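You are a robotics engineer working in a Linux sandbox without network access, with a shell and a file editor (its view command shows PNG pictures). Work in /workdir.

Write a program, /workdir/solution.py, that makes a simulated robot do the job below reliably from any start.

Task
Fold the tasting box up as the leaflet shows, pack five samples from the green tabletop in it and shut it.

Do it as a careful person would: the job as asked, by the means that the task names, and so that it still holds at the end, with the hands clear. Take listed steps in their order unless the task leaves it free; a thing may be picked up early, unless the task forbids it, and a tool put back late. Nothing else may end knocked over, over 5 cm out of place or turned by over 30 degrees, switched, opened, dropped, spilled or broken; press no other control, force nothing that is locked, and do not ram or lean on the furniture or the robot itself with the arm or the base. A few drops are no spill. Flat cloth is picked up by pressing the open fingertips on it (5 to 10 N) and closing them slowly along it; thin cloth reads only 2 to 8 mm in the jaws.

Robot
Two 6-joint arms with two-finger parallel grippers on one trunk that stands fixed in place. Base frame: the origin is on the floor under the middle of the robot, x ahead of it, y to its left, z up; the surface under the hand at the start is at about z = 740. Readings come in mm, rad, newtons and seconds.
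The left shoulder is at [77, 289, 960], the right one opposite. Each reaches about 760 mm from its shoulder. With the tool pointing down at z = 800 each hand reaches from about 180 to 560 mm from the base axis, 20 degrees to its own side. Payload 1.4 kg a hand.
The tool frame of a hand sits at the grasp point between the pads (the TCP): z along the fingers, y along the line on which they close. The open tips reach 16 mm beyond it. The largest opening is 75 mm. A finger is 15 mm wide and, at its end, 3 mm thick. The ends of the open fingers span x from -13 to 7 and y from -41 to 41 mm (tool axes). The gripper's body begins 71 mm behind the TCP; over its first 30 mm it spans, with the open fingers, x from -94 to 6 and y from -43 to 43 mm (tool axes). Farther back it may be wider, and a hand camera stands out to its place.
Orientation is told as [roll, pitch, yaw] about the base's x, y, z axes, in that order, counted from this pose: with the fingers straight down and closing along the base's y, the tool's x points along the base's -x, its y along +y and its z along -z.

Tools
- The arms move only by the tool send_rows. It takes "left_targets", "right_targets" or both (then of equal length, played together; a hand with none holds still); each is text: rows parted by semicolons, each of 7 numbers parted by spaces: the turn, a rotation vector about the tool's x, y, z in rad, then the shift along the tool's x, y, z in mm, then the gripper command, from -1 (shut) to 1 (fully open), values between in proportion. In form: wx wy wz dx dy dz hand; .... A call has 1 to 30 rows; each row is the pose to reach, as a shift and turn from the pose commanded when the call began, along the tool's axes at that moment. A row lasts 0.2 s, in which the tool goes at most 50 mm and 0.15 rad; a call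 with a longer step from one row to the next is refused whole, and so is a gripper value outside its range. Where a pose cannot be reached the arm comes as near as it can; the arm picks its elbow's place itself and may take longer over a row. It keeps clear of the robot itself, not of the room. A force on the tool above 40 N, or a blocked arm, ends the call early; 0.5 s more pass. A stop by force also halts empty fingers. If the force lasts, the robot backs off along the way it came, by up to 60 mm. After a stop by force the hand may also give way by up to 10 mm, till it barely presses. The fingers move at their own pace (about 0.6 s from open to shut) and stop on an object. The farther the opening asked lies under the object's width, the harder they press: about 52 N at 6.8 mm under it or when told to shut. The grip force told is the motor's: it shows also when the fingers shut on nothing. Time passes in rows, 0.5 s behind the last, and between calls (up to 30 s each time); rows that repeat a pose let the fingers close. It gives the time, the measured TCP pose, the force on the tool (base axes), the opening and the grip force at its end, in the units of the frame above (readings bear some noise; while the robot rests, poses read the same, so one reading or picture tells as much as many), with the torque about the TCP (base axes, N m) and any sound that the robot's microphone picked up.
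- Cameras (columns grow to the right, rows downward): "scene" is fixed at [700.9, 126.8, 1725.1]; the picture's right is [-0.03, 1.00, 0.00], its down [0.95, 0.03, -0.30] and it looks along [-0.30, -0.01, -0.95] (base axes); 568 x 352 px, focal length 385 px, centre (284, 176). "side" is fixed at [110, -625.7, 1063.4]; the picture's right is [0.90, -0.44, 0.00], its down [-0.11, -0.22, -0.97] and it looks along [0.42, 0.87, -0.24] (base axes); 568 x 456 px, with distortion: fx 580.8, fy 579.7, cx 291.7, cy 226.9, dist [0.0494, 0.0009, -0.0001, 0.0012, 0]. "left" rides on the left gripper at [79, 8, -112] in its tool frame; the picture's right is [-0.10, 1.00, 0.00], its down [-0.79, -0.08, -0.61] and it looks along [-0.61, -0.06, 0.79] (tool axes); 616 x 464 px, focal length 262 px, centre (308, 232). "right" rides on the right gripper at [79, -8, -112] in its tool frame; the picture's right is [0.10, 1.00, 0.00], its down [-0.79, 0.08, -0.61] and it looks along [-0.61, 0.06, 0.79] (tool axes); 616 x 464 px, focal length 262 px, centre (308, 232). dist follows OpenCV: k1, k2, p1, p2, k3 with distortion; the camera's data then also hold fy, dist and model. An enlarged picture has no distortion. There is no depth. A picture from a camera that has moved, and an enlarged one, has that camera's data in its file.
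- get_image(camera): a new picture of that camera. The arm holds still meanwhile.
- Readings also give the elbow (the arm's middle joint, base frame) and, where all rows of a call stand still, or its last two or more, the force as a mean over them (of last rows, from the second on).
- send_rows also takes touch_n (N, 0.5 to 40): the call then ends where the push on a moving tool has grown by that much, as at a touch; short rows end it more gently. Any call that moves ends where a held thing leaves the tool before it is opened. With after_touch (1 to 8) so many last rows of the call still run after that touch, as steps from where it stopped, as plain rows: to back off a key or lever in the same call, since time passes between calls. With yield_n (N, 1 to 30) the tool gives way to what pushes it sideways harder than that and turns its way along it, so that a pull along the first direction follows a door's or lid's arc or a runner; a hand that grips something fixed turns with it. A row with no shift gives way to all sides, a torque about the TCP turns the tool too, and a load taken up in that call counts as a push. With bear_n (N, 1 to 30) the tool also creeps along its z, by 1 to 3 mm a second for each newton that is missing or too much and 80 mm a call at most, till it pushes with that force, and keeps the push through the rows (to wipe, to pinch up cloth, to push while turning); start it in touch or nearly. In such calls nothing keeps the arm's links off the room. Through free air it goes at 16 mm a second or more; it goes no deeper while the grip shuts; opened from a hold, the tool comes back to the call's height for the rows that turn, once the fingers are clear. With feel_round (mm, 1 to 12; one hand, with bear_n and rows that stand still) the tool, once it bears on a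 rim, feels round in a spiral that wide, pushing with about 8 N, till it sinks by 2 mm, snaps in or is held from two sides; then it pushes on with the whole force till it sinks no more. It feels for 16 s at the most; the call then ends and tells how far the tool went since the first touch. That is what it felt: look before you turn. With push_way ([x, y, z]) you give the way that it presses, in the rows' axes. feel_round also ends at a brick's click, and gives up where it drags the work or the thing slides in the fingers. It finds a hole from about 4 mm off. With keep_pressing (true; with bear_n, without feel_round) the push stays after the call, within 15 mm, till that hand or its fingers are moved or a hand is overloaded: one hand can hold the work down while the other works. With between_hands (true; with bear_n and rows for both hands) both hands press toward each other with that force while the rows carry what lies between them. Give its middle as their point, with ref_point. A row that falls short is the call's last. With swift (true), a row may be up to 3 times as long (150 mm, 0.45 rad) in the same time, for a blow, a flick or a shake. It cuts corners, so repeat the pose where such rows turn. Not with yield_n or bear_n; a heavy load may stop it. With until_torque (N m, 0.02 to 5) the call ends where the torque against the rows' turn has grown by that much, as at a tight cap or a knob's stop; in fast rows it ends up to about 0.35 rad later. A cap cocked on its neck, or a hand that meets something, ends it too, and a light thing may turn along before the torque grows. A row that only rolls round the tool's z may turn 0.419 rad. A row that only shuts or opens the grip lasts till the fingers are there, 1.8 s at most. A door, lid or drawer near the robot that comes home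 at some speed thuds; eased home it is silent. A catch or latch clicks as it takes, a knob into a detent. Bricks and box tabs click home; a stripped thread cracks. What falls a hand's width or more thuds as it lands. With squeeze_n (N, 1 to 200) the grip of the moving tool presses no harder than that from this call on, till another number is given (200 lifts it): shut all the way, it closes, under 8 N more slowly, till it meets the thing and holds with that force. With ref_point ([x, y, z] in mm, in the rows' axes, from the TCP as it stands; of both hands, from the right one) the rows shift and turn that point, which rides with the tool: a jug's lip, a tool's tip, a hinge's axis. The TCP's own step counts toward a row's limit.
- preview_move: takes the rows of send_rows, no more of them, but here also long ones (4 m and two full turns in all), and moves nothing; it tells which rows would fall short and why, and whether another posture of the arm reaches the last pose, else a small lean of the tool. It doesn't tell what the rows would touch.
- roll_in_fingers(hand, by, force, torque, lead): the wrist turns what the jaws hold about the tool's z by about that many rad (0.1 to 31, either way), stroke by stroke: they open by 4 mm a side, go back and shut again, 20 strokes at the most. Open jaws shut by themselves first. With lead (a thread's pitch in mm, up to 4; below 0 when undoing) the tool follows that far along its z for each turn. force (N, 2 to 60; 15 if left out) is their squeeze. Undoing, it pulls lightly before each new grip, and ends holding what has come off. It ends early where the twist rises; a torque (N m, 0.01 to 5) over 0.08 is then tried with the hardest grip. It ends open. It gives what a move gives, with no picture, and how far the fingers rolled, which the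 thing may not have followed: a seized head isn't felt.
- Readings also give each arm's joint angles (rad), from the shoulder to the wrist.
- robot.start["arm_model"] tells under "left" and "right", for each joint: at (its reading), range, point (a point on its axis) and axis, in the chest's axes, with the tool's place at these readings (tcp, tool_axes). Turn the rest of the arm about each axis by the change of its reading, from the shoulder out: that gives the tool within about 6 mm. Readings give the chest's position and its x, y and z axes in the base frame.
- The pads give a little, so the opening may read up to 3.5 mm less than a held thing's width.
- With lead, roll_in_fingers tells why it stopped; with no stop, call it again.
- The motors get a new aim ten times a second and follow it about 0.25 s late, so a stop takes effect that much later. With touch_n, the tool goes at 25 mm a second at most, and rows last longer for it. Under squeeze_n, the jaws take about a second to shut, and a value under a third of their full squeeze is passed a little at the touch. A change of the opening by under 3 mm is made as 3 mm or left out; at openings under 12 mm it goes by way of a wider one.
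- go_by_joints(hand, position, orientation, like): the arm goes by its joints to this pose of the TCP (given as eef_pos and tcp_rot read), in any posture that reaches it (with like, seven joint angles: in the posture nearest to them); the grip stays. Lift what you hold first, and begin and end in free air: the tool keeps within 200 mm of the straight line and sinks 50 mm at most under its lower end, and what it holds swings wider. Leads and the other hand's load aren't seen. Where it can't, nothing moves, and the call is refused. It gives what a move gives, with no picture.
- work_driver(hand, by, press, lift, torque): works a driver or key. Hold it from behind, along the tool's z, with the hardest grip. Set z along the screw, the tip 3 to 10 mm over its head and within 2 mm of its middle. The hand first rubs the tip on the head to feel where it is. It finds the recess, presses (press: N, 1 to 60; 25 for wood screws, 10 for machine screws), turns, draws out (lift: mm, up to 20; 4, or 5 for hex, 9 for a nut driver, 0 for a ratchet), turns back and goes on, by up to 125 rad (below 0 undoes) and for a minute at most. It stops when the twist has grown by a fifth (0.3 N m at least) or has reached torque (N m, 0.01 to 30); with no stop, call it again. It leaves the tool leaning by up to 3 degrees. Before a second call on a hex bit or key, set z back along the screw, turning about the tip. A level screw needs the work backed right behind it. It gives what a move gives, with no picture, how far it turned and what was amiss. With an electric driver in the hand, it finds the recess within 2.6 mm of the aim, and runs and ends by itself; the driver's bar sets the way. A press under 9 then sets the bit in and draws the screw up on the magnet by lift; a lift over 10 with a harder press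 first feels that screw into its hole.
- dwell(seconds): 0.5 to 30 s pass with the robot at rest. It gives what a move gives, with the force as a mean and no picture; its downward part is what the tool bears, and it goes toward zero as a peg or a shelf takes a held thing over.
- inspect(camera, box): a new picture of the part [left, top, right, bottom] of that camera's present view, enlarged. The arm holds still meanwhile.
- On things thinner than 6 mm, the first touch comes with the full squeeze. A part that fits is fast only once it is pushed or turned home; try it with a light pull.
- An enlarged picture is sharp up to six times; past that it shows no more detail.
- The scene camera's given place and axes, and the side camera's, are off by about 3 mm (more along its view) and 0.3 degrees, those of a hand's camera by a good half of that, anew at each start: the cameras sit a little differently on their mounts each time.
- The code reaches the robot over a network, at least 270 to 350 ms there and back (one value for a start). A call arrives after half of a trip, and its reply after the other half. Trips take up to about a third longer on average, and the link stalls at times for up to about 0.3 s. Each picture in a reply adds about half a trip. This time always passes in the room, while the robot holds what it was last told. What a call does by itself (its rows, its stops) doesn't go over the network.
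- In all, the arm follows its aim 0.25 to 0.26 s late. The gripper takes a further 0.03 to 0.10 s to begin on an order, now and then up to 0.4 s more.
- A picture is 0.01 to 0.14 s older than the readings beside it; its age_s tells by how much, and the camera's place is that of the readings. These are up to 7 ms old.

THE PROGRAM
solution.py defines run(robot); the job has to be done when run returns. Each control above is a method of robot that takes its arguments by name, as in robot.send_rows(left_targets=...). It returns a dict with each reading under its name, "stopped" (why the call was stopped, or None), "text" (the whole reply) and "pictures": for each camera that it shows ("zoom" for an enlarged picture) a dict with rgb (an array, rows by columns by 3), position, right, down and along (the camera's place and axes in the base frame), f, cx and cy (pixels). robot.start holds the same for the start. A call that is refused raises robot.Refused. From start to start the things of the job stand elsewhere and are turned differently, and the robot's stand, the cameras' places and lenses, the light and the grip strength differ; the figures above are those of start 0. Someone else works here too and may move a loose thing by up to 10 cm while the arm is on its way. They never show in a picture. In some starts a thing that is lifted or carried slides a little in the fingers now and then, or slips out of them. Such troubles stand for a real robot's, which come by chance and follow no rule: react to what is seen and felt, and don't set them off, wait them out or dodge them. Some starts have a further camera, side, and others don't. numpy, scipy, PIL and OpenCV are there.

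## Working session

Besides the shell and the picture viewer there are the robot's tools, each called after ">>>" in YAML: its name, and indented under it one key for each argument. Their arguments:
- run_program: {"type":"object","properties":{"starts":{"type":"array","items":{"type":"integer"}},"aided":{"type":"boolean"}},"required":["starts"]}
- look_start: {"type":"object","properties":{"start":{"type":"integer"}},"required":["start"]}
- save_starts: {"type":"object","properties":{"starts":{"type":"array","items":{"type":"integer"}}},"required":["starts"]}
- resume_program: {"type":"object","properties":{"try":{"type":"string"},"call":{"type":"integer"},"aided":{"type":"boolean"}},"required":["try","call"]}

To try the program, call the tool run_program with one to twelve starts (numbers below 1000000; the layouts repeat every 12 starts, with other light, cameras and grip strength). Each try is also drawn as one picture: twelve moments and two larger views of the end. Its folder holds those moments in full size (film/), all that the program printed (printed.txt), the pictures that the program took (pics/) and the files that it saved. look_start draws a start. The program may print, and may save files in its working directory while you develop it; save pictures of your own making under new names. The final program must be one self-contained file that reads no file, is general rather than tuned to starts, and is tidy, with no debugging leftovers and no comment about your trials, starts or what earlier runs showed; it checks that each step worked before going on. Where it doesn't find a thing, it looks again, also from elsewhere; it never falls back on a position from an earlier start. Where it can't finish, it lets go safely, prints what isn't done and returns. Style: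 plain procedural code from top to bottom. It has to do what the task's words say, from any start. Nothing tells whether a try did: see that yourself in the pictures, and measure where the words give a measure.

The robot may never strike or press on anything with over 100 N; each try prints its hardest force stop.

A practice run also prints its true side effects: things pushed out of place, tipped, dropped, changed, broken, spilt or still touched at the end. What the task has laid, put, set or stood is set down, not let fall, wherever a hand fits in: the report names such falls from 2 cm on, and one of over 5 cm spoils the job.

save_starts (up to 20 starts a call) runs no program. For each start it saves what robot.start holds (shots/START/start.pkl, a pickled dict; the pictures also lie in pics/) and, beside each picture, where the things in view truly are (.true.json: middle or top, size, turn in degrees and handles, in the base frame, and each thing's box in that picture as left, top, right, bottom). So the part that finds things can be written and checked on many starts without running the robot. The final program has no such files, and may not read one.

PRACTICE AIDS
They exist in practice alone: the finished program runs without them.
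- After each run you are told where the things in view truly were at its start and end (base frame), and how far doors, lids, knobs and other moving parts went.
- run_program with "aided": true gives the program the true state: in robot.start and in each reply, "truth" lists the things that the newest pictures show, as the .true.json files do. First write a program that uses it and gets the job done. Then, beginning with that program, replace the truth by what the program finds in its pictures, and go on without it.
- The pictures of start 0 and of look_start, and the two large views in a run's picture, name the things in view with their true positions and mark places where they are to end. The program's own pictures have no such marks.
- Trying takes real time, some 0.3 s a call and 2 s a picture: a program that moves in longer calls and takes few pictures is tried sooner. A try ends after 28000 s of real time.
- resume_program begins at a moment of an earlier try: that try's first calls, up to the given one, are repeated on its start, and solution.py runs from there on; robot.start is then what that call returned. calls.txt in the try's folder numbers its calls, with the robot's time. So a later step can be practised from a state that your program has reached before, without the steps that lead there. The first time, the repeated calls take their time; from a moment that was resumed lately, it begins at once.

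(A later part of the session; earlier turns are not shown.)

>>> run_program:
  starts: [200,201,202,203,204,205,206,207,208,209,210,211]

```text
start 200: the program ran to its end; ended at 1095 s after 422 calls; force stops 0; side effects: none; picture: runs/068_start200/film.png
truly, at the start (base frame, mm): tasting box middle [470.0, 35.0, 742.0], turned -5.0 degrees; sample middle [316.0, -150.0, 751.0], turned -101.0 degrees; tasting box inside top [470.0, 36.0, 743.0], turned -5.0 degrees; sample middle [394.0, -260.0, 751.0], turned -84.0 degrees; sample middle [510.0, -228.0, 751.0], turned -93.0 degrees; sample middle [577.0, -328.0, 751.0], turned -118.0 degrees; sample middle [462.0, -241.0, 751.0], turned -93.0 degrees; tasting box left side middle [348.0, 45.0, 742.0], turned to 0.0 degrees (shut 90.0, open 0.0); tasting box left front ear middle [340.0, -57.0, 741.0], turned to 0.0 degrees (shut 90.0, open 0.0); tasting box left back ear middle [357.0, 146.0, 742.0], turned to 0.0 degrees (shut 90.0, open 0.0); salver middle [400.0, -448.0, 750.0], turned -90.0 degrees; tasting box inner wall middle [456.0, -124.0, 741.0], turned to 0.0 degrees (shut 90.0, open 0.0); tasting box front wall middle [461.0, -67.0, 741.0], turned to 0.0 degrees (shut 90.0, open 0.0); tasting box back wall middle [479.0, 136.0, 742.0], turned to -0.0 degrees (shut 90.0, open 0.0); tasting box left lid wing middle [376.0, 246.0, 742.0], turned to 0.0 degrees (shut 90.0, open 0.0); tasting box wall top middle [459.0, -96.0, 741.0], turned to 0.0 degrees (shut 90.0, open 0.0)
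truly, at the end (base frame, mm): tasting box middle [422.0, 72.0, 741.0], turned -1.0 degrees; sample middle [490.0, 73.0, 754.0], turned -87.0 degrees; tasting box inside top [422.0, 74.0, 743.0], turned -1.0 degrees; sample middle [459.0, 74.0, 754.0], turned -88.0 degrees; sample middle [430.0, 77.0, 754.0], turned -84.0 degrees; sample middle [400.0, 73.0, 754.0], turned -84.0 degrees; sample middle [364.0, 74.0, 754.0], turned -89.0 degrees; salver middle [400.0, -448.0, 750.0], turned -90.0 degrees; tasting box left back ear middle [354.0, 146.0, 767.0], turned to 89.4 degrees (shut 90.0, open 0.0); tasting box back wall middle [422.0, 150.0, 767.0], turned to 87.3 degrees (shut 90.0, open 0.0); tasting box right back ear middle [491.0, 145.0, 767.0], turned to 89.5 degrees (shut 90.0, open 0.0); tasting box left lid wing middle [329.0, 77.0, 776.0], turned to 88.0 degrees (shut 90.0, open 0.0); tasting box left side middle [325.0, 73.0, 767.0], turned to 89.5 degrees (shut 90.0, open 0.0)
truly, parts that move: tasting box left side turns from 90 (shut) to 0 (open) degrees: 0 at the start, 0 to 134.3 on the way, 89.5 at the end; tasting box left front ear turns from 90 (shut) to 0 (open) degrees: 0 at the start, -0.6 to 146.8 on the way, 89.6 at the end; tasting box left back ear turns from 90 (shut) to 0 (open) degrees: 0 at the start, -0.9 to 147.8 on the way, 89.4 at the end; tasting box inner wall turns from 90 (shut) to 0 (open) degrees: 0 at the start, 0 to 110.5 on the way, 99.4 at the end; tasting box front wall turns from 90 (shut) to 0 (open) degrees: 0 at the start, -6.6 to 90.2 on the way, 89.5 at the end; tasting box back wall turns from 90 (shut) to 0 (open) degrees: -0 at the start, -1.3 to 90.5 on the way, 87.3 at the end; tasting box left lid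 wing turns from 90 (shut) to 0 (open) degrees: 0 at the start, 0 to 148.6 on the way, 88 at the end; tasting box wall top turns from 90 (shut) to 0 (open) degrees: 0 at the start, -0.1 to 97.2 on the way, 79.7 at the end
reached END rs#67 tei#199 ff#243 rbw#266 fwaf#289 ps#328 sl#399 wall 2127

start 201: the program ran to its end; ended at 1213 s after 477 calls; force stops 2, the hardest at 40 N; side effects: none; picture: runs/068_start201/film.png
truly, at the start (base frame, mm): tasting box middle [452.0, 96.0, 741.0], turned 17.0 degrees; sample middle [503.0, -174.0, 751.0], turned -99.0 degrees; tasting box inside top [452.0, 98.0, 743.0], turned 17.0 degrees; sample middle [431.0, -176.0, 751.0], turned -74.0 degrees; sample middle [619.0, -237.0, 751.0], turned -87.0 degrees; sample middle [330.0, -149.0, 751.0], turned -96.0 degrees; sample middle [573.0, -230.0, 751.0], turned -91.0 degrees; tasting box left side middle [335.0, 61.0, 741.0], turned to -0.0 degrees (shut 90.0, open 0.0); tasting box left back ear middle [306.0, 158.0, 741.0], turned to 0.0 degrees (shut 90.0, open 0.0); tasting box left front ear middle [365.0, -37.0, 741.0], turned to -0.0 degrees (shut 90.0, open 0.0); tasting box left lid wing middle [286.0, 257.0, 741.0], turned to 0.0 degrees (shut 90.0, open 0.0); tasting box back wall middle [422.0, 194.0, 741.0], turned to 0.0 degrees (shut 90.0, open 0.0); tasting box front wall middle [482.0, -1.0, 741.0], turned to -0.0 degrees (shut 90.0, open 0.0); salver middle [450.0, -398.0, 750.0], turned -90.0 degrees; tasting box lid middle [394.0, 287.0, 741.0], turned to 0.0 degrees (shut 90.0, open 0.0); tasting box wall top middle [490.0, -29.0, 741.0], turned to 0.0 degrees (shut 90.0, open 0.0)
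truly, at the end (base frame, mm): tasting box middle [425.0, 86.0, 741.0], turned 0.0 degrees; sample middle [495.0, 86.0, 754.0], turned -87.0 degrees; tasting box inside top [425.0, 88.0, 743.0], turned 0.0 degrees; sample middle [404.0, 85.0, 755.0], turned -83.0 degrees; sample middle [465.0, 85.0, 754.0], turned -87.0 degrees; sample middle [433.0, 86.0, 754.0], turned -87.0 degrees; sample middle [369.0, 85.0, 754.0], turned -88.0 degrees; salver middle [450.0, -398.0, 750.0], turned -90.0 degrees; tasting box left back ear middle [356.0, 159.0, 767.0], turned to 89.4 degrees (shut 90.0, open 0.0); tasting box back wall middle [424.0, 164.0, 767.0], turned to 87.4 degrees (shut 90.0, open 0.0); tasting box right back ear middle [492.0, 160.0, 767.0], turned to 89.5 degrees (shut 90.0, open 0.0); tasting box left lid wing middle [332.0, 89.0, 776.0], turned to 88.5 degrees (shut 90.0, open 0.0); tasting box left side middle [328.0, 85.0, 767.0], turned to 89.0 degrees (shut 90.0, open 0.0); tasting box lid middle [425.0, 93.0, 795.0], turned to 90.6 degrees (shut 90.0, open 0.0)
truly, parts that move: tasting box left side turns from 90 (shut) to 0 (open) degrees: -0 at the start, -0 to 127.7 on the way, 89 at the end; tasting box left back ear turns from 90 (shut) to 0 (open) degrees: 0 at the start, -0.1 to 148.4 on the way, 89.4 at the end; tasting box left front ear turns from 90 (shut) to 0 (open) degrees: -0 at the start, -1 to 146.4 on the way, 89.6 at the end; tasting box left lid wing turns from 90 (shut) to 0 (open) degrees: 0 at the start, 0 to 149.2 on the way, 88.5 at the end; tasting box back wall turns from 90 (shut) to 0 (open) degrees: 0 at the start, -1.2 to 90.5 on the way, 87.4 at the end; tasting box front wall turns from 90 (shut) to 0 (open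) degrees: -0 at the start, -1.7 to 90.4 on the way, 89.5 at the end; tasting box lid turns from 90 (shut) to 0 (open) degrees: 0 at the start, -8.6 to 90.8 on the way, 90.6 at the end; tasting box wall top turns from 90 (shut) to 0 (open) degrees: 0 at the start, -0.1 to 98.3 on the way, 80 at the end
raising the sides: stopped in row 21 (left hand): the force on the tool passed its limit at 40 N (the readings are from after the stop); the commanded pose is now the measured one; looking again
raising the sides: stopped in row 22 (left hand): the force on the tool passed its limit at 40 N (the readings are from after the stop); the commanded pose is now the measured one; looking again
packing the samples: stopped in row 11 (right hand): the held thing left the tool; the commanded pose is now the measured one; looking again
reached END rs#69 tei#231 ff#277 rbw#300 fwaf#322 ps#362 sl#454 wall 2340

start 202: the program ran to its end; ended at 1104 s after 425 calls; force stops 0; side effects: none; picture: runs/068_start202/film.png
truly, at the start (base frame, mm): tasting box middle [499.0, 162.0, 741.0], turned 6.0 degrees; sample middle [616.0, -125.0, 751.0], turned -87.0 degrees; tasting box inside top [499.0, 164.0, 743.0], turned 6.0 degrees; sample middle [379.0, -109.0, 751.0], turned -89.0 degrees; sample middle [472.0, -94.0, 751.0], turned -104.0 degrees; sample middle [554.0, -96.0, 751.0], turned -76.0 degrees; sample middle [669.0, -68.0, 751.0], turned -97.0 degrees; tasting box left side middle [378.0, 150.0, 741.0], turned to -0.0 degrees (shut 90.0, open 0.0); tasting box left back ear middle [368.0, 251.0, 741.0], turned to 0.0 degrees (shut 90.0, open 0.0); tasting box left front ear middle [388.0, 48.0, 741.0], turned to -0.0 degrees (shut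 90.0, open 0.0); tasting box left lid wing middle [368.0, 353.0, 741.0], turned to 0.0 degrees (shut 90.0, open 0.0); tasting box back wall middle [489.0, 264.0, 741.0], turned to 0.0 degrees (shut 90.0, open 0.0); tasting box front wall middle [509.0, 60.0, 741.0], turned to -0.0 degrees (shut 90.0, open 0.0); tasting box inner wall middle [515.0, 3.0, 741.0], turned to 0.0 degrees (shut 90.0, open 0.0); tasting box wall top middle [512.0, 32.0, 741.0], turned to 0.0 degrees (shut 90.0, open 0.0); salver middle [500.0, -298.0, 750.0], turned -90.0 degrees
truly, at the end (base frame, mm): tasting box middle [427.0, 78.0, 741.0], turned -1.0 degrees; sample middle [496.0, 75.0, 754.0], turned -91.0 degrees; tasting box inside top [427.0, 80.0, 743.0], turned -1.0 degrees; sample middle [467.0, 80.0, 754.0], turned -87.0 degrees; sample middle [436.0, 85.0, 754.0], turned -86.0 degrees; sample middle [409.0, 81.0, 754.0], turned -83.0 degrees; sample middle [372.0, 82.0, 754.0], turned -90.0 degrees; salver middle [500.0, -298.0, 750.0], turned -90.0 degrees; tasting box left back ear middle [360.0, 153.0, 767.0], turned to 89.4 degrees (shut 90.0, open 0.0); tasting box back wall middle [429.0, 156.0, 767.0], turned to 87.3 degrees (shut 90.0, open 0.0); tasting box right back ear middle [497.0, 150.0, 767.0], turned to 89.5 degrees (shut 90.0, open 0.0); tasting box left lid wing middle [334.0, 84.0, 776.0], turned to 87.9 degrees (shut 90.0, open 0.0); tasting box left side middle [330.0, 81.0, 767.0], turned to 89.6 degrees (shut 90.0, open 0.0); tasting box lid middle [427.0, 86.0, 795.0], turned to 90.4 degrees (shut 90.0, open 0.0)
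truly, parts that move: tasting box left side turns from 90 (shut) to 0 (open) degrees: -0 at the start, -0 to 134.1 on the way, 89.6 at the end; tasting box left back ear turns from 90 (shut) to 0 (open) degrees: 0 at the start, -0.3 to 148.2 on the way, 89.4 at the end; tasting box left front ear turns from 90 (shut) to 0 (open) degrees: -0 at the start, -1.3 to 146.4 on the way, 89.6 at the end; tasting box left lid wing turns from 90 (shut) to 0 (open) degrees: 0 at the start, 0 to 149.5 on the way, 87.9 at the end; tasting box back wall turns from 90 (shut) to 0 (open) degrees: 0 at the start, -1.3 to 90.5 on the way, 87.3 at the end; tasting box front wall turns from 90 (shut) to 0 (open) degrees: -0 at the start, -1.9 to 90.4 on the way, 89.5 at the end; tasting box inner wall turns from 90 (shut) to 0 (open) degrees: 0 at the start, 0 to 110.4 on the way, 98.5 at the end; tasting box wall top turns from 90 (shut) to 0 (open) degrees: 0 at the start, -0.1 to 98.1 on the way, 80.7 at the end
packing the samples: the sample is not where it was; looking again
reached END rs#67 tei#166 ff#214 rbw#237 fwaf#262 ps#300 sl#400 wall 2082

start 203: the program ran to its end; ended at 823 s after 371 calls; force stops 0; side effects: none; picture: runs/068_start203/film.png
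truly, at the start (base frame, mm): tasting box middle [405.0, 178.0, 741.0], turned 19.0 degrees; sample middle [314.0, -92.0, 751.0], turned -101.0 degrees; tasting box inside top [404.0, 179.0, 743.0], turned 19.0 degrees; sample middle [377.0, -121.0, 751.0], turned -103.0 degrees; sample middle [547.0, -116.0, 751.0], turned -121.0 degrees; sample middle [440.0, -89.0, 751.0], turned -99.0 degrees; sample middle [239.0, -81.0, 751.0], turned -101.0 degrees; tasting box left side middle [289.0, 138.0, 741.0], turned to -0.0 degrees (shut 90.0, open 0.0); tasting box back wall middle [371.0, 274.0, 741.0], turned to 0.0 degrees (shut 90.0, open 0.0); tasting box left back ear middle [256.0, 234.0, 741.0], turned to 0.0 degrees (shut 90.0, open 0.0); tasting box front wall middle [438.0, 81.0, 741.0], turned to -0.0 degrees (shut 90.0, open 0.0); tasting box left front ear middle [323.0, 41.0, 741.0], turned to -0.0 degrees (shut 90.0, open 0.0); tasting box wall top middle [448.0, 54.0, 741.0], turned to 0.0 degrees (shut 90.0, open 0.0); tasting box right side middle [520.0, 218.0, 741.0], turned to -0.0 degrees (shut 90.0, open 0.0); tasting box lid middle [340.0, 366.0, 741.0], turned to 0.0 degrees (shut 90.0, open 0.0); tasting box left lid wing middle [233.0, 333.0, 741.0], turned to 0.0 degrees (shut 90.0, open 0.0)
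truly, at the end (base frame, mm): tasting box middle [383.0, 167.0, 741.0], turned 2.0 degrees; sample middle [311.0, -101.0, 751.0], turned -101.0 degrees; tasting box inside top [383.0, 169.0, 743.0], turned 2.0 degrees; sample middle [377.0, -121.0, 751.0], turned -103.0 degrees; sample middle [547.0, -116.0, 751.0], turned -121.0 degrees; sample middle [440.0, -89.0, 751.0], turned -99.0 degrees; sample middle [239.0, -81.0, 751.0], turned -101.0 degrees; tasting box right side middle [483.0, 171.0, 767.0], turned to 81.1 degrees (shut 90.0, open 0.0); tasting box right back ear middle [479.0, 273.0, 767.0], turned to -0.7 degrees (shut 90.0, open 0.0); tasting box right front ear middle [487.0, 69.0, 767.0], turned to -0.7 degrees (shut 90.0, open 0.0); box leaflet middle [680.0, 174.0, 873.0], turned -91.0 degrees; tasting box back wall middle [379.0, 269.0, 742.0], turned to 0.0 degrees (shut 90.0, open 0.0); tasting box front wall middle [387.0, 65.0, 742.0], turned to 0.1 degrees (shut 90.0, open 0.0); tasting box wall top middle [388.0, 36.0, 742.0], turned to 0.0 degrees (shut 90.0, open 0.0); tasting box right lid wing middle [486.0, 374.0, 742.0], turned to 0.2 degrees (shut 90.0, open 0.0); tasting box inner wall middle [389.0, 8.0, 742.0], turned to 0.0 degrees (shut 90.0, open 0.0)
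truly, parts that move: tasting box left side turns from 90 (shut) to 0 (open) degrees: -0 at the start, -0 to 64.1 on the way, 31.1 at the end; tasting box back wall turns from 90 (shut) to 0 (open) degrees: 0 at the start, -0.2 to 0.1 on the way, 0 at the end; tasting box left back ear turns from 90 (shut) to 0 (open) degrees: 0 at the start, 0 to 0.2 on the way, 0.2 at the end; tasting box front wall turns from 90 (shut) to 0 (open) degrees: -0 at the start, -0 to 0.4 on the way, 0.1 at the end; tasting box left front ear turns from 90 (shut) to 0 (open) degrees: -0 at the start, -0 to 0.3 on the way, 0.2 at the end; tasting box wall top turns from 90 (shut) to 0 (open) degrees: 0 at the start, -0.1 to 0 on the way, 0 at the end; tasting box right side turns from 90 (shut) to 0 (open) degrees: -0 at the start, -0 to 136.6 on the way, 81.1 at the end; tasting box lid turns from 90 (shut) to 0 (open) degrees: 0 at the start, -0.1 to 0.1 on the way, 0.1 at the end
raising the sides: the card was missed; looking again
STUCK in raise_sides raising the sides rs#67

start 204: the program ran to its end; ended at 1007 s after 389 calls; force stops 0; side effects: none; picture: runs/068_start204/film.png
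truly, at the start (base frame, mm): tasting box middle [419.0, 137.0, 741.0], turned 5.0 degrees; sample middle [547.0, -97.0, 751.0], turned -93.0 degrees; tasting box inside top [418.0, 139.0, 743.0], turned 5.0 degrees; sample middle [363.0, -113.0, 751.0], turned -84.0 degrees; sample middle [502.0, -109.0, 751.0], turned -87.0 degrees; sample middle [447.0, -107.0, 751.0], turned -86.0 degrees; sample middle [621.0, -152.0, 751.0], turned -75.0 degrees; tasting box left side middle [297.0, 127.0, 741.0], turned to -0.0 degrees (shut 90.0, open 0.0); tasting box left front ear middle [306.0, 24.0, 741.0], turned to -0.0 degrees (shut 90.0, open 0.0); tasting box left back ear middle [288.0, 228.0, 741.0], turned to 0.0 degrees (shut 90.0, open 0.0); tasting box front wall middle [427.0, 35.0, 741.0], turned to -0.0 degrees (shut 90.0, open 0.0); tasting box wall top middle [430.0, 6.0, 741.0], turned to 0.0 degrees (shut 90.0, open 0.0); tasting box back wall middle [410.0, 239.0, 741.0], turned to 0.0 degrees (shut 90.0, open 0.0); tasting box inner wall middle [432.0, -22.0, 741.0], turned to 0.0 degrees (shut 90.0, open 0.0); tasting box right side middle [540.0, 147.0, 741.0], turned to -0.0 degrees (shut 90.0, open 0.0); tasting box left lid wing middle [291.0, 329.0, 741.0], turned to 0.0 degrees (shut 90.0, open 0.0)
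truly, at the end (base frame, mm): tasting box middle [425.0, 85.0, 741.0], turned 0.0 degrees; sample middle [494.0, 85.0, 754.0], turned -88.0 degrees; tasting box inside top [425.0, 87.0, 743.0], turned 0.0 degrees; sample middle [465.0, 87.0, 754.0], turned -85.0 degrees; sample middle [435.0, 87.0, 754.0], turned -87.0 degrees; sample middle [408.0, 86.0, 754.0], turned -84.0 degrees; sample middle [373.0, 84.0, 754.0], turned -89.0 degrees; salver middle [450.0, -298.0, 750.0], turned -90.0 degrees; tasting box left back ear middle [357.0, 160.0, 767.0], turned to 89.5 degrees (shut 90.0, open 0.0); tasting box back wall middle [426.0, 163.0, 767.0], turned to 87.5 degrees (shut 90.0, open 0.0); tasting box right back ear middle [494.0, 158.0, 767.0], turned to 89.6 degrees (shut 90.0, open 0.0); tasting box left lid wing middle [333.0, 90.0, 774.0], turned to 88.3 degrees (shut 90.0, open 0.0); tasting box left side middle [328.0, 86.0, 767.0], turned to 89.2 degrees (shut 90.0, open 0.0); tasting box lid middle [425.0, 93.0, 793.0], turned to 92.0 degrees (shut 90.0, open 0.0)
truly, parts that move: tasting box left side turns from 90 (shut) to 0 (open) degrees: -0 at the start, -0 to 127 on the way, 89.2 at the end; tasting box left front ear turns from 90 (shut) to 0 (open) degrees: -0 at the start, -0.7 to 146.9 on the way, 89.6 at the end; tasting box left back ear turns from 90 (shut) to 0 (open) degrees: 0 at the start, -0.9 to 148.5 on the way, 89.5 at the end; tasting box front wall turns from 90 (shut) to 0 (open) degrees: -0 at the start, -2.1 to 90.5 on the way, 89.5 at the end; tasting box wall top turns from 90 (shut) to 0 (open) degrees: 0 at the start, -0.1 to 97.9 on the way, 79.4 at the end; tasting box back wall turns from 90 (shut) to 0 (open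) degrees: 0 at the start, -1.3 to 90.5 on the way, 87.5 at the end; tasting box inner wall turns from 90 (shut) to 0 (open) degrees: 0 at the start, 0 to 110.3 on the way, 99.8 at the end; tasting box right side turns from 90 (shut) to 0 (open) degrees: -0 at the start, -0 to 136.5 on the way, 88.7 at the end
packing the samples: the sample is not where it was; looking again
reached END rs#66 tei#148 ff#192 rbw#215 fwaf#240 ps#281 sl#369 wall 2072

start 205: the program ran to its end; ended at 1100 s after 428 calls; force stops 0; side effects: none; picture: runs/068_start205/film.png
truly, at the start (base frame, mm): tasting box middle [448.0, 135.0, 741.0], turned 7.0 degrees; sample middle [459.0, -127.0, 751.0], turned -95.0 degrees; tasting box inside top [448.0, 137.0, 743.0], turned 7.0 degrees; sample middle [586.0, -145.0, 751.0], turned -96.0 degrees; sample middle [337.0, -111.0, 751.0], turned -96.0 degrees; sample middle [277.0, -69.0, 751.0], turned -82.0 degrees; sample middle [523.0, -116.0, 751.0], turned -88.0 degrees; tasting box left side middle [327.0, 120.0, 741.0], turned to -0.0 degrees (shut 90.0, open 0.0); tasting box left front ear middle [340.0, 18.0, 741.0], turned to -0.0 degrees (shut 90.0, open 0.0); salver middle [400.0, -298.0, 750.0], turned -90.0 degrees; tasting box left back ear middle [314.0, 221.0, 741.0], turned to 0.0 degrees (shut 90.0, open 0.0); tasting box front wall middle [461.0, 34.0, 741.0], turned to -0.0 degrees (shut 90.0, open 0.0); tasting box wall top middle [464.0, 5.0, 741.0], turned to 0.0 degrees (shut 90.0, open 0.0); tasting box back wall middle [435.0, 237.0, 741.0], turned to 0.0 degrees (shut 90.0, open 0.0); tasting box inner wall middle [468.0, -23.0, 741.0], turned to 0.0 degrees (shut 90.0, open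 0.0); tasting box left lid wing middle [312.0, 322.0, 741.0], turned to 0.0 degrees (shut 90.0, open 0.0)
truly, at the end (base frame, mm): tasting box middle [417.0, 87.0, 741.0], turned -1.0 degrees; sample middle [487.0, 88.0, 754.0], turned -85.0 degrees; tasting box inside top [417.0, 89.0, 743.0], turned -1.0 degrees; sample middle [457.0, 89.0, 754.0], turned -86.0 degrees; sample middle [431.0, 89.0, 754.0], turned -83.0 degrees; sample middle [399.0, 93.0, 754.0], turned -85.0 degrees; sample middle [362.0, 91.0, 754.0], turned -89.0 degrees; salver middle [400.0, -298.0, 750.0], turned -90.0 degrees; tasting box left back ear middle [349.0, 161.0, 767.0], turned to 89.5 degrees (shut 90.0, open 0.0); tasting box back wall middle [418.0, 165.0, 767.0], turned to 87.5 degrees (shut 90.0, open 0.0); tasting box right back ear middle [486.0, 160.0, 767.0], turned to 89.6 degrees (shut 90.0, open 0.0); tasting box left lid wing middle [324.0, 92.0, 774.0], turned to 87.8 degrees (shut 90.0, open 0.0); tasting box left side middle [320.0, 88.0, 767.0], turned to 89.2 degrees (shut 90.0, open 0.0); tasting box lid middle [417.0, 94.0, 793.0], turned to 92.1 degrees (shut 90.0, open 0.0)
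truly, parts that move: tasting box left side turns from 90 (shut) to 0 (open) degrees: -0 at the start, -0 to 127.6 on the way, 89.2 at the end; tasting box left front ear turns from 90 (shut) to 0 (open) degrees: -0 at the start, -0.9 to 146.5 on the way, 89.6 at the end; tasting box left back ear turns from 90 (shut) to 0 (open) degrees: 0 at the start, -0.6 to 148.1 on the way, 89.5 at the end; tasting box front wall turns from 90 (shut) to 0 (open) degrees: -0 at the start, -1.8 to 90.5 on the way, 89.5 at the end; tasting box wall top turns from 90 (shut) to 0 (open) degrees: 0 at the start, -0.2 to 98.5 on the way, 80 at the end; tasting box back wall turns from 90 (shut) to 0 (open) degrees: 0 at the start, -1.3 to 90.5 on the way, 87.5 at the end; tasting box inner wall turns from 90 (shut) to 0 (open) degrees: 0 at the start, 0 to 110.4 on the way, 99.2 at the end; tasting box left lid wing turns from 90 (shut) to 0 (open) degrees: 0 at the start, 0 to 147.7 on the way, 87.8 at the end
reached END rs#69 tei#199 ff#245 rbw#273 fwaf#298 ps#336 sl#409 wall 2098

start 206: the program ran to its end; ended at 1074 s after 412 calls; force stops 0; side effects: none; picture: runs/068_start206/film.png
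truly, at the start (base frame, mm): tasting box middle [327.0, 119.0, 741.0], turned 11.0 degrees; sample middle [339.0, -158.0, 751.0], turned -73.0 degrees; tasting box inside top [326.0, 121.0, 743.0], turned 11.0 degrees; sample middle [242.0, -139.0, 751.0], turned -70.0 degrees; sample middle [460.0, -127.0, 751.0], turned -93.0 degrees; sample middle [410.0, -180.0, 751.0], turned -86.0 degrees; sample middle [515.0, -108.0, 751.0], turned -90.0 degrees; tasting box back wall middle [306.0, 219.0, 741.0], turned to 0.0 degrees (shut 90.0, open 0.0); tasting box left side middle [207.0, 95.0, 741.0], turned to -0.0 degrees (shut 90.0, open 0.0); tasting box front wall middle [347.0, 19.0, 741.0], turned to -0.0 degrees (shut 90.0, open 0.0); salver middle [350.0, -348.0, 750.0], turned -90.0 degrees; tasting box right side middle [446.0, 143.0, 741.0], turned to -0.0 degrees (shut 90.0, open 0.0); tasting box wall top middle [353.0, -9.0, 741.0], turned to 0.0 degrees (shut 90.0, open 0.0); tasting box left back ear middle [187.0, 195.0, 741.0], turned to 0.0 degrees (shut 90.0, open 0.0); tasting box left front ear middle [227.0, -6.0, 741.0], turned to -0.0 degrees (shut 90.0, open 0.0); tasting box right back ear middle [426.0, 243.0, 741.0], turned to 0.0 degrees (shut 90.0, open 0.0)
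truly, at the end (base frame, mm): tasting box middle [423.0, 81.0, 741.0], turned 0.0 degrees; sample middle [489.0, 79.0, 754.0], turned -91.0 degrees; tasting box inside top [423.0, 83.0, 743.0], turned 0.0 degrees; sample middle [461.0, 84.0, 754.0], turned -84.0 degrees; sample middle [433.0, 85.0, 754.0], turned -81.0 degrees; sample middle [406.0, 78.0, 754.0], turned -85.0 degrees; sample middle [368.0, 80.0, 754.0], turned -89.0 degrees; salver middle [350.0, -348.0, 750.0], turned -90.0 degrees; tasting box left back ear middle [355.0, 154.0, 767.0], turned to 89.6 degrees (shut 90.0, open 0.0); tasting box back wall middle [423.0, 159.0, 767.0], turned to 87.3 degrees (shut 90.0, open 0.0); tasting box right back ear middle [492.0, 154.0, 767.0], turned to 89.6 degrees (shut 90.0, open 0.0); tasting box left lid wing middle [331.0, 84.0, 776.0], turned to 88.6 degrees (shut 90.0, open 0.0); tasting box left side middle [327.0, 81.0, 767.0], turned to 89.0 degrees (shut 90.0, open 0.0); tasting box lid middle [423.0, 88.0, 796.0], turned to 90.1 degrees (shut 90.0, open 0.0)
truly, parts that move: tasting box back wall turns from 90 (shut) to 0 (open) degrees: 0 at the start, -1.9 to 90.5 on the way, 87.3 at the end; tasting box left side turns from 90 (shut) to 0 (open) degrees: -0 at the start, -0 to 125.5 on the way, 89 at the end; tasting box front wall turns from 90 (shut) to 0 (open) degrees: -0 at the start, -2.3 to 90.5 on the way, 89.5 at the end; tasting box right side turns from 90 (shut) to 0 (open) degrees: -0 at the start, -0 to 135 on the way, 88.7 at the end; tasting box wall top turns from 90 (shut) to 0 (open) degrees: 0 at the start, -0.1 to 96.6 on the way, 79.3 at the end; tasting box left back ear turns from 90 (shut) to 0 (open) degrees: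 0 at the start, -1.3 to 148 on the way, 89.6 at the end; tasting box left front ear turns from 90 (shut) to 0 (open) degrees: -0 at the start, -0.7 to 147.1 on the way, 89.6 at the end; tasting box right back ear turns from 90 (shut) to 0 (open) degrees: 0 at the start, -1.4 to 141.5 on the way, 89.6 at the end
reached END rs#67 tei#192 ff#238 rbw#261 fwaf#285 ps#323 sl#391 wall 2087

start 207: the program ran to its end; ended at 1192 s after 472 calls; force stops 1, the hardest at 40 N; side effects: none; picture: runs/068_start207/film.png
truly, at the start (base frame, mm): tasting box middle [504.0, 191.0, 741.0], turned 16.0 degrees; sample middle [406.0, -59.0, 751.0], turned -86.0 degrees; tasting box inside top [504.0, 193.0, 743.0], turned 16.0 degrees; sample middle [486.0, -72.0, 751.0], turned -96.0 degrees; sample middle [719.0, 3.0, 751.0], turned -88.0 degrees; sample middle [596.0, -65.0, 751.0], turned -109.0 degrees; sample middle [535.0, -68.0, 751.0], turned -94.0 degrees; tasting box left side middle [387.0, 157.0, 741.0], turned to -0.0 degrees (shut 90.0, open 0.0); tasting box left back ear middle [359.0, 255.0, 741.0], turned to 0.0 degrees (shut 90.0, open 0.0); tasting box left front ear middle [415.0, 59.0, 741.0], turned to -0.0 degrees (shut 90.0, open 0.0); tasting box back wall middle [476.0, 289.0, 741.0], turned to 0.0 degrees (shut 90.0, open 0.0); salver middle [500.0, -248.0, 750.0], turned -90.0 degrees; tasting box left lid wing middle [342.0, 355.0, 741.0], turned to 0.0 degrees (shut 90.0, open 0.0); tasting box front wall middle [533.0, 93.0, 741.0], turned to -0.0 degrees (shut 90.0, open 0.0); tasting box lid middle [450.0, 383.0, 741.0], turned to 0.0 degrees (shut 90.0, open 0.0); tasting box wall top middle [540.0, 65.0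, 741.0], turned to 0.0 degrees (shut 90.0, open 0.0)
truly, at the end (base frame, mm): tasting box middle [400.0, 191.0, 741.0], turned -7.0 degrees; sample middle [468.0, 183.0, 754.0], turned -91.0 degrees; tasting box inside top [400.0, 193.0, 743.0], turned -7.0 degrees; sample middle [439.0, 188.0, 754.0], turned -97.0 degrees; sample middle [412.0, 193.0, 754.0], turned -100.0 degrees; sample middle [384.0, 198.0, 754.0], turned -93.0 degrees; sample middle [350.0, 197.0, 754.0], turned -99.0 degrees; tasting box left lid wing middle [327.0, 364.0, 835.0], turned to 89.6 degrees (shut 90.0, open 0.0); tasting box lid flap middle [427.0, 418.0, 883.0], turned to 52.8 degrees (shut 90.0, open 0.0); tasting box wall top middle [392.0, 118.0, 793.0], turned to 77.2 degrees (shut 90.0, open 0.0); tasting box left front ear middle [325.0, 126.0, 767.0], turned to 89.6 degrees (shut 90.0, open 0.0); tasting box lid middle [420.0, 363.0, 818.0], turned to -0.5 degrees (shut 90.0, open 0.0); tasting box inner wall middle [392.0, 122.0, 769.0], turned to 101.8 degrees (shut 90.0, open 0.0); tasting box left side middle [304.0, 203.0, 767.0], turned to 90.3 degrees (shut 90.0, open 0.0); tasting box front wall middle [391.0, 115.0, 767.0], turned to 89.6 degrees (shut 90.0, open 0.0); tasting box right front ear middle [459.0, 111.0, 768.0], turned to 89.6 degrees (shut 90.0, open 0.0)
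truly, parts that move: tasting box left side turns from 90 (shut) to 0 (open) degrees: -0 at the start, -0 to 133.2 on the way, 90.3 at the end; tasting box left back ear turns from 90 (shut) to 0 (open) degrees: 0 at the start, -0.7 to 148.2 on the way, 87.6 at the end; tasting box left front ear turns from 90 (shut) to 0 (open) degrees: -0 at the start, -0.4 to 147.1 on the way, 89.6 at the end; tasting box back wall turns from 90 (shut) to 0 (open) degrees: 0 at the start, -1.9 to 42.5 on the way, 38.9 at the end; tasting box left lid wing turns from 90 (shut) to 0 (open) degrees: 0 at the start, -0.5 to 150.7 on the way, 89.6 at the end; tasting box front wall turns from 90 (shut) to 0 (open) degrees: -0 at the start, -1.4 to 90.8 on the way, 89.6 at the end; tasting box lid turns from 90 (shut) to 0 (open) degrees: 0 at the start, -7.9 to 5.8 on the way, -0.5 at the end; tasting box wall top turns from 90 (shut) to 0 (open) degrees: 0 at the start, -0.1 to 98.4 on the way, 77.2 at the end
raising the sides: stopped in row 6 (left hand): the force on the tool passed its limit at 40 N (the readings are from after the stop); the commanded pose is now the measured one; looking again
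folding the front wall: stopped in row 8 (right hand): the held thing left the tool; the commanded pose is now the measured one; looking again
shutting the lid: the left hand cannot reach there; looking again
shutting the lid: the left hand cannot reach there; looking again
shutting the lid: the left hand cannot reach there; looking again
shutting the lid: the left hand cannot reach there; looking again
STUCK in shut_lid shutting the lid rs#67 tei#214 ff#258 rbw#300 fwaf#323 ps#362 sl#461

start 208: the program ran to its end; ended at 1168 s after 439 calls; force stops 0; side effects: none; picture: runs/068_start208/film.png
truly, at the start (base frame, mm): tasting box middle [342.0, -18.0, 741.0], turned 6.0 degrees; sample middle [471.0, -257.0, 751.0], turned -91.0 degrees; tasting box inside top [342.0, -16.0, 743.0], turned 6.0 degrees; sample middle [251.0, -246.0, 751.0], turned -72.0 degrees; sample middle [412.0, -264.0, 751.0], turned -92.0 degrees; sample middle [540.0, -306.0, 751.0], turned -108.0 degrees; sample middle [338.0, -270.0, 751.0], turned -101.0 degrees; salver middle [350.0, -448.0, 750.0], turned -90.0 degrees; tasting box left side middle [220.0, -31.0, 741.0], turned to 0.0 degrees (shut 90.0, open 0.0); tasting box left back ear middle [209.0, 70.0, 741.0], turned to 0.0 degrees (shut 90.0, open 0.0); tasting box left front ear middle [232.0, -133.0, 741.0], turned to -0.0 degrees (shut 90.0, open 0.0); tasting box back wall middle [330.0, 84.0, 741.0], turned to 0.0 degrees (shut 90.0, open 0.0); tasting box front wall middle [353.0, -119.0, 741.0], turned to -0.0 degrees (shut 90.0, open 0.0); tasting box wall top middle [357.0, -148.0, 741.0], turned to 0.0 degrees (shut 90.0, open 0.0); tasting box inner wall middle [360.0, -176.0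, 741.0], turned to 0.0 degrees (shut 90.0, open 0.0); tasting box right side middle [463.0, -4.0, 741.0], turned to -0.0 degrees (shut 90.0, open 0.0)
truly, at the end (base frame, mm): tasting box middle [423.0, 87.0, 741.0], turned 0.0 degrees; sample middle [491.0, 92.0, 754.0], turned -85.0 degrees; tasting box inside top [423.0, 89.0, 743.0], turned 0.0 degrees; sample middle [464.0, 88.0, 754.0], turned -86.0 degrees; sample middle [434.0, 87.0, 754.0], turned -86.0 degrees; sample middle [404.0, 87.0, 754.0], turned -86.0 degrees; sample middle [367.0, 91.0, 754.0], turned -88.0 degrees; salver middle [350.0, -448.0, 750.0], turned -90.0 degrees; tasting box left back ear middle [354.0, 160.0, 767.0], turned to 89.4 degrees (shut 90.0, open 0.0); tasting box back wall middle [422.0, 165.0, 767.0], turned to 87.5 degrees (shut 90.0, open 0.0); tasting box right back ear middle [491.0, 161.0, 767.0], turned to 89.5 degrees (shut 90.0, open 0.0); tasting box left lid wing middle [330.0, 90.0, 773.0], turned to 87.9 degrees (shut 90.0, open 0.0); tasting box left side middle [326.0, 86.0, 767.0], turned to 89.7 degrees (shut 90.0, open 0.0); tasting box lid middle [423.0, 94.0, 793.0], turned to 92.2 degrees (shut 90.0, open 0.0)
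truly, parts that move: tasting box left side turns from 90 (shut) to 0 (open) degrees: 0 at the start, 0 to 134.5 on the way, 89.7 at the end; tasting box left back ear turns from 90 (shut) to 0 (open) degrees: 0 at the start, -0.6 to 148.8 on the way, 89.4 at the end; tasting box left front ear turns from 90 (shut) to 0 (open) degrees: -0 at the start, -1.1 to 146.5 on the way, 89.6 at the end; tasting box back wall turns from 90 (shut) to 0 (open) degrees: 0 at the start, -1.3 to 90.5 on the way, 87.5 at the end; tasting box front wall turns from 90 (shut) to 0 (open) degrees: -0 at the start, -2 to 90.5 on the way, 89.5 at the end; tasting box wall top turns from 90 (shut) to 0 (open) degrees: 0 at the start, -0.1 to 98.5 on the way, 79.9 at the end; tasting box inner wall turns from 90 (shut) to 0 (open) degrees: 0 at the start, -0.1 to 110.1 on the way, 99.2 at the end; tasting box right side turns from 90 (shut) to 0 (open) degrees: -0 at the start, -0 to 134 on the way, 88.7 at the end
packing the samples: the sample is not where it was; looking again
reached END rs#67 tei#202 ff#248 rbw#270 fwaf#294 ps#333 sl#412 wall 2188

start 209: the program ran to its end; ended at 921 s after 329 calls; force stops 1, the hardest at 40 N; side effects: tasting box right side is still touched; picture: runs/068_start209/film.png
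truly, at the start (base frame, mm): tasting box middle [530.0, 31.0, 741.0], turned 20.0 degrees; sample middle [467.0, -202.0, 751.0], turned -81.0 degrees; tasting box inside top [530.0, 32.0, 743.0], turned 20.0 degrees; sample middle [710.0, -226.0, 751.0], turned -119.0 degrees; sample middle [535.0, -242.0, 751.0], turned -89.0 degrees; sample middle [395.0, -220.0, 751.0], turned -100.0 degrees; sample middle [606.0, -278.0, 751.0], turned -116.0 degrees; tasting box left back ear middle [381.0, 86.0, 741.0], turned to 0.0 degrees (shut 90.0, open 0.0); tasting box left side middle [415.0, -10.0, 741.0], turned to -0.0 degrees (shut 90.0, open 0.0); tasting box left lid wing middle [357.0, 184.0, 741.0], turned to 0.0 degrees (shut 90.0, open 0.0); tasting box left front ear middle [450.0, -107.0, 741.0], turned to -0.0 degrees (shut 90.0, open 0.0); tasting box back wall middle [496.0, 127.0, 741.0], turned to 0.0 degrees (shut 90.0, open 0.0); tasting box lid middle [463.0, 219.0, 741.0], turned to 0.0 degrees (shut 90.0, open 0.0); tasting box front wall middle [565.0, -65.0, 741.0], turned to -0.0 degrees (shut 90.0, open 0.0); tasting box lid flap middle [432.0, 306.0, 741.0], turned to -0.0 degrees (shut 90.0, open 0.0); tasting box inner wall middle [584.0, -119.0, 741.0], turned to 0.0 degrees (shut 90.0, open 0.0)
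truly, at the end (base frame, mm): tasting box middle [171.0, -1.0, 202.0], turned 160.0 degrees; sample middle [467.0, -202.0, 751.0], turned -81.0 degrees; tasting box inside top [170.0, 0.0, 201.0], turned 160.0 degrees; sample middle [710.0, -226.0, 751.0], turned -119.0 degrees; sample middle [535.0, -242.0, 751.0], turned -89.0 degrees; sample middle [395.0, -220.0, 751.0], turned -100.0 degrees; sample middle [606.0, -278.0, 751.0], turned -116.0 degrees; salver middle [500.0, -448.0, 750.0], turned -90.0 degrees
truly, parts that move: tasting box left back ear turns from 90 (shut) to 0 (open) degrees: 0 at the start, 0 to 0.1 on the way, 0.1 at the end; tasting box left side turns from 90 (shut) to 0 (open) degrees: -0 at the start, -0 to 0.2 on the way, 0.2 at the end; tasting box left lid wing turns from 90 (shut) to 0 (open) degrees: 0 at the start, 0 to 0 on the way, 0 at the end; tasting box left front ear turns from 90 (shut) to 0 (open) degrees: -0 at the start, -0 to 0.2 on the way, 0.2 at the end; tasting box back wall turns from 90 (shut) to 0 (open) degrees: 0 at the start, -0.4 to 0.3 on the way, -0.4 at the end; tasting box lid turns from 90 (shut) to 0 (open) degrees: 0 at the start, -1 to 0 on the way, -1 at the end; tasting box front wall turns from 90 (shut) to 0 (open) degrees: -0 at the start, -0 to 0.4 on the way, 0 at the end; tasting box lid flap turns from 90 (shut) to 0 (open) degrees: -0 at the start, -0 to -0 on the way, -0 at the end
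raising the sides: stopped in row 17 (left hand): the force on the tool passed its limit at 40 N (the readings are from after the stop); the commanded pose is now the measured one; looking again
STUCK in raise_sides the box was lost from sight rs#67

start 210: the program ran to its end; ended at 1247 s after 471 calls; force stops 1, the hardest at 40 N; side effects: none; picture: runs/068_start210/film.png
truly, at the start (base frame, mm): tasting box middle [487.0, 185.0, 741.0], turned -1.0 degrees; sample middle [570.0, -114.0, 751.0], turned -87.0 degrees; tasting box inside top [487.0, 187.0, 743.0], turned -1.0 degrees; sample middle [435.0, -125.0, 751.0], turned -100.0 degrees; sample middle [355.0, -50.0, 751.0], turned -76.0 degrees; sample middle [646.0, -100.0, 751.0], turned -72.0 degrees; sample middle [509.0, -81.0, 751.0], turned -97.0 degrees; tasting box left side middle [365.0, 188.0, 741.0], turned to -0.0 degrees (shut 90.0, open 0.0); tasting box left front ear middle [363.0, 85.0, 741.0], turned to -0.0 degrees (shut 90.0, open 0.0); tasting box left back ear middle [367.0, 290.0, 741.0], turned to 0.0 degrees (shut 90.0, open 0.0); tasting box front wall middle [485.0, 83.0, 741.0], turned to -0.0 degrees (shut 90.0, open 0.0); tasting box wall top middle [484.0, 54.0, 741.0], turned to 0.0 degrees (shut 90.0, open 0.0); salver middle [450.0, -298.0, 750.0], turned -90.0 degrees; tasting box inner wall middle [484.0, 26.0, 741.0], turned to 0.0 degrees (shut 90.0, open 0.0); tasting box back wall middle [489.0, 287.0, 741.0], turned to 0.0 degrees (shut 90.0, open 0.0); tasting box left lid wing middle [380.0, 390.0, 741.0], turned to 0.0 degrees (shut 90.0, open 0.0)
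truly, at the end (base frame, mm): tasting box middle [387.0, 98.0, 741.0], turned 0.0 degrees; sample middle [459.0, 97.0, 754.0], turned -84.0 degrees; tasting box inside top [387.0, 99.0, 743.0], turned 0.0 degrees; sample middle [428.0, 97.0, 754.0], turned -87.0 degrees; sample middle [399.0, 95.0, 754.0], turned -85.0 degrees; sample middle [371.0, 93.0, 754.0], turned -86.0 degrees; sample middle [333.0, 95.0, 754.0], turned -90.0 degrees; salver middle [450.0, -298.0, 750.0], turned -90.0 degrees; tasting box left back ear middle [318.0, 171.0, 767.0], turned to 89.5 degrees (shut 90.0, open 0.0); tasting box back wall middle [387.0, 175.0, 767.0], turned to 87.5 degrees (shut 90.0, open 0.0); tasting box right back ear middle [455.0, 171.0, 767.0], turned to 89.6 degrees (shut 90.0, open 0.0); tasting box left lid wing middle [294.0, 101.0, 774.0], turned to 87.8 degrees (shut 90.0, open 0.0); tasting box lid middle [387.0, 105.0, 793.0], turned to 92.1 degrees (shut 90.0, open 0.0); tasting box left side middle [290.0, 97.0, 767.0], turned to 89.2 degrees (shut 90.0, open 0.0)
truly, parts that move: tasting box left side turns from 90 (shut) to 0 (open) degrees: -0 at the start, -0 to 134.3 on the way, 89.2 at the end; tasting box left front ear turns from 90 (shut) to 0 (open) degrees: -0 at the start, -0.8 to 146.9 on the way, 89.6 at the end; tasting box left back ear turns from 90 (shut) to 0 (open) degrees: 0 at the start, -0.3 to 148.5 on the way, 89.5 at the end; tasting box front wall turns from 90 (shut) to 0 (open) degrees: -0 at the start, -1.3 to 90.4 on the way, 89.5 at the end; tasting box wall top turns from 90 (shut) to 0 (open) degrees: 0 at the start, -0.1 to 97.8 on the way, 80.9 at the end; tasting box inner wall turns from 90 (shut) to 0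 (open) degrees: 0 at the start, 0 to 109.9 on the way, 98.2 at the end; tasting box back wall turns from 90 (shut) to 0 (open) degrees: 0 at the start, -1.6 to 90.5 on the way, 87.5 at the end; tasting box left lid wing turns from 90 (shut) to 0 (open) degrees: 0 at the start, 0 to 147.6 on the way, 87.8 at the end
raising the sides: stopped in row 21 (left hand): the force on the tool passed its limit at 40 N (the readings are from after the stop); the commanded pose is now the measured one; looking again
folding the flap: the tray had to be put down; looking again
reached END rs#67 tei#211 ff#256 rbw#279 fwaf#302 ps#358 sl#448 wall 2297

start 211: the program ran to its end; ended at 1108 s after 425 calls; force stops 1, the hardest at 40 N; side effects: none; picture: runs/068_start211/film.png
truly, at the start (base frame, mm): tasting box middle [348.0, 45.0, 741.0], turned -21.0 degrees; sample middle [540.0, -226.0, 751.0], turned -100.0 degrees; tasting box inside top [349.0, 47.0, 743.0], turned -21.0 degrees; sample middle [423.0, -194.0, 751.0], turned -61.0 degrees; sample middle [256.0, -227.0, 751.0], turned -97.0 degrees; sample middle [516.0, -102.0, 751.0], turned -88.0 degrees; sample middle [323.0, -228.0, 751.0], turned -91.0 degrees; tasting box inner wall middle [292.0, -104.0, 741.0], turned to 0.0 degrees (shut 90.0, open 0.0); tasting box left side middle [234.0, 88.0, 741.0], turned to -0.0 degrees (shut 90.0, open 0.0); tasting box wall top middle [302.0, -78.0, 741.0], turned to 0.0 degrees (shut 90.0, open 0.0); tasting box left front ear middle [198.0, -8.0, 741.0], turned to -0.0 degrees (shut 90.0, open 0.0); tasting box right front ear middle [426.0, -94.0, 741.0], turned to -0.0 degrees (shut 90.0, open 0.0); salver middle [350.0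, -398.0, 750.0], turned -90.0 degrees; tasting box front wall middle [312.0, -51.0, 741.0], turned to -0.0 degrees (shut 90.0, open 0.0); tasting box left back ear middle [270.0, 183.0, 741.0], turned to 0.0 degrees (shut 90.0, open 0.0); tasting box back wall middle [384.0, 141.0, 741.0], turned to 0.0 degrees (shut 90.0, open 0.0)
truly, at the end (base frame, mm): tasting box middle [423.0, 88.0, 741.0], turned 1.0 degrees; sample middle [492.0, 86.0, 754.0], turned -87.0 degrees; tasting box inside top [423.0, 90.0, 743.0], turned 1.0 degrees; sample middle [461.0, 88.0, 754.0], turned -86.0 degrees; sample middle [432.0, 90.0, 754.0], turned -83.0 degrees; sample middle [403.0, 91.0, 754.0], turned -82.0 degrees; sample middle [368.0, 88.0, 754.0], turned -89.0 degrees; salver middle [350.0, -398.0, 750.0], turned -90.0 degrees; tasting box left back ear middle [354.0, 161.0, 767.0], turned to 89.6 degrees (shut 90.0, open 0.0); tasting box back wall middle [422.0, 166.0, 767.0], turned to 87.3 degrees (shut 90.0, open 0.0); tasting box right back ear middle [491.0, 162.0, 767.0], turned to 89.6 degrees (shut 90.0, open 0.0); tasting box left lid wing middle [331.0, 90.0, 776.0], turned to 88.3 degrees (shut 90.0, open 0.0); tasting box left side middle [326.0, 87.0, 767.0], turned to 89.0 degrees (shut 90.0, open 0.0); tasting box lid middle [423.0, 96.0, 795.0], turned to 90.4 degrees (shut 90.0, open 0.0)
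truly, parts that move: tasting box inner wall turns from 90 (shut) to 0 (open) degrees: 0 at the start, 0 to 111.6 on the way, 100 at the end; tasting box left side turns from 90 (shut) to 0 (open) degrees: -0 at the start, -0 to 129.9 on the way, 89 at the end; tasting box wall top turns from 90 (shut) to 0 (open) degrees: 0 at the start, -0.1 to 90.5 on the way, 79.1 at the end; tasting box left front ear turns from 90 (shut) to 0 (open) degrees: -0 at the start, -0.6 to 146.6 on the way, 89.6 at the end; tasting box right front ear turns from 90 (shut) to 0 (open) degrees: -0 at the start, -3.7 to 139.6 on the way, 89.6 at the end; tasting box front wall turns from 90 (shut) to 0 (open) degrees: -0 at the start, -4 to 90.3 on the way, 89.5 at the end; tasting box left back ear turns from 90 (shut) to 0 (open) degrees: 0 at the start, -1 to 148.1 on the way, 89.6 at the end; tasting box back wall turns from 90 (shut) to 0 (open) degrees: 0 at the start, -1.3 to 90.5 on the way, 87.3 at the end
raising the sides: stopped in row 4 (left hand): the force on the tool passed its limit at 40 N (the readings are from after the stop); the commanded pose is now the measured one; looking again
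packing the samples: the sample is not where it was; looking again
reached END rs#68 tei#194 ff#232 rbw#261 fwaf#283 ps#322 sl#399 wall 2217
```

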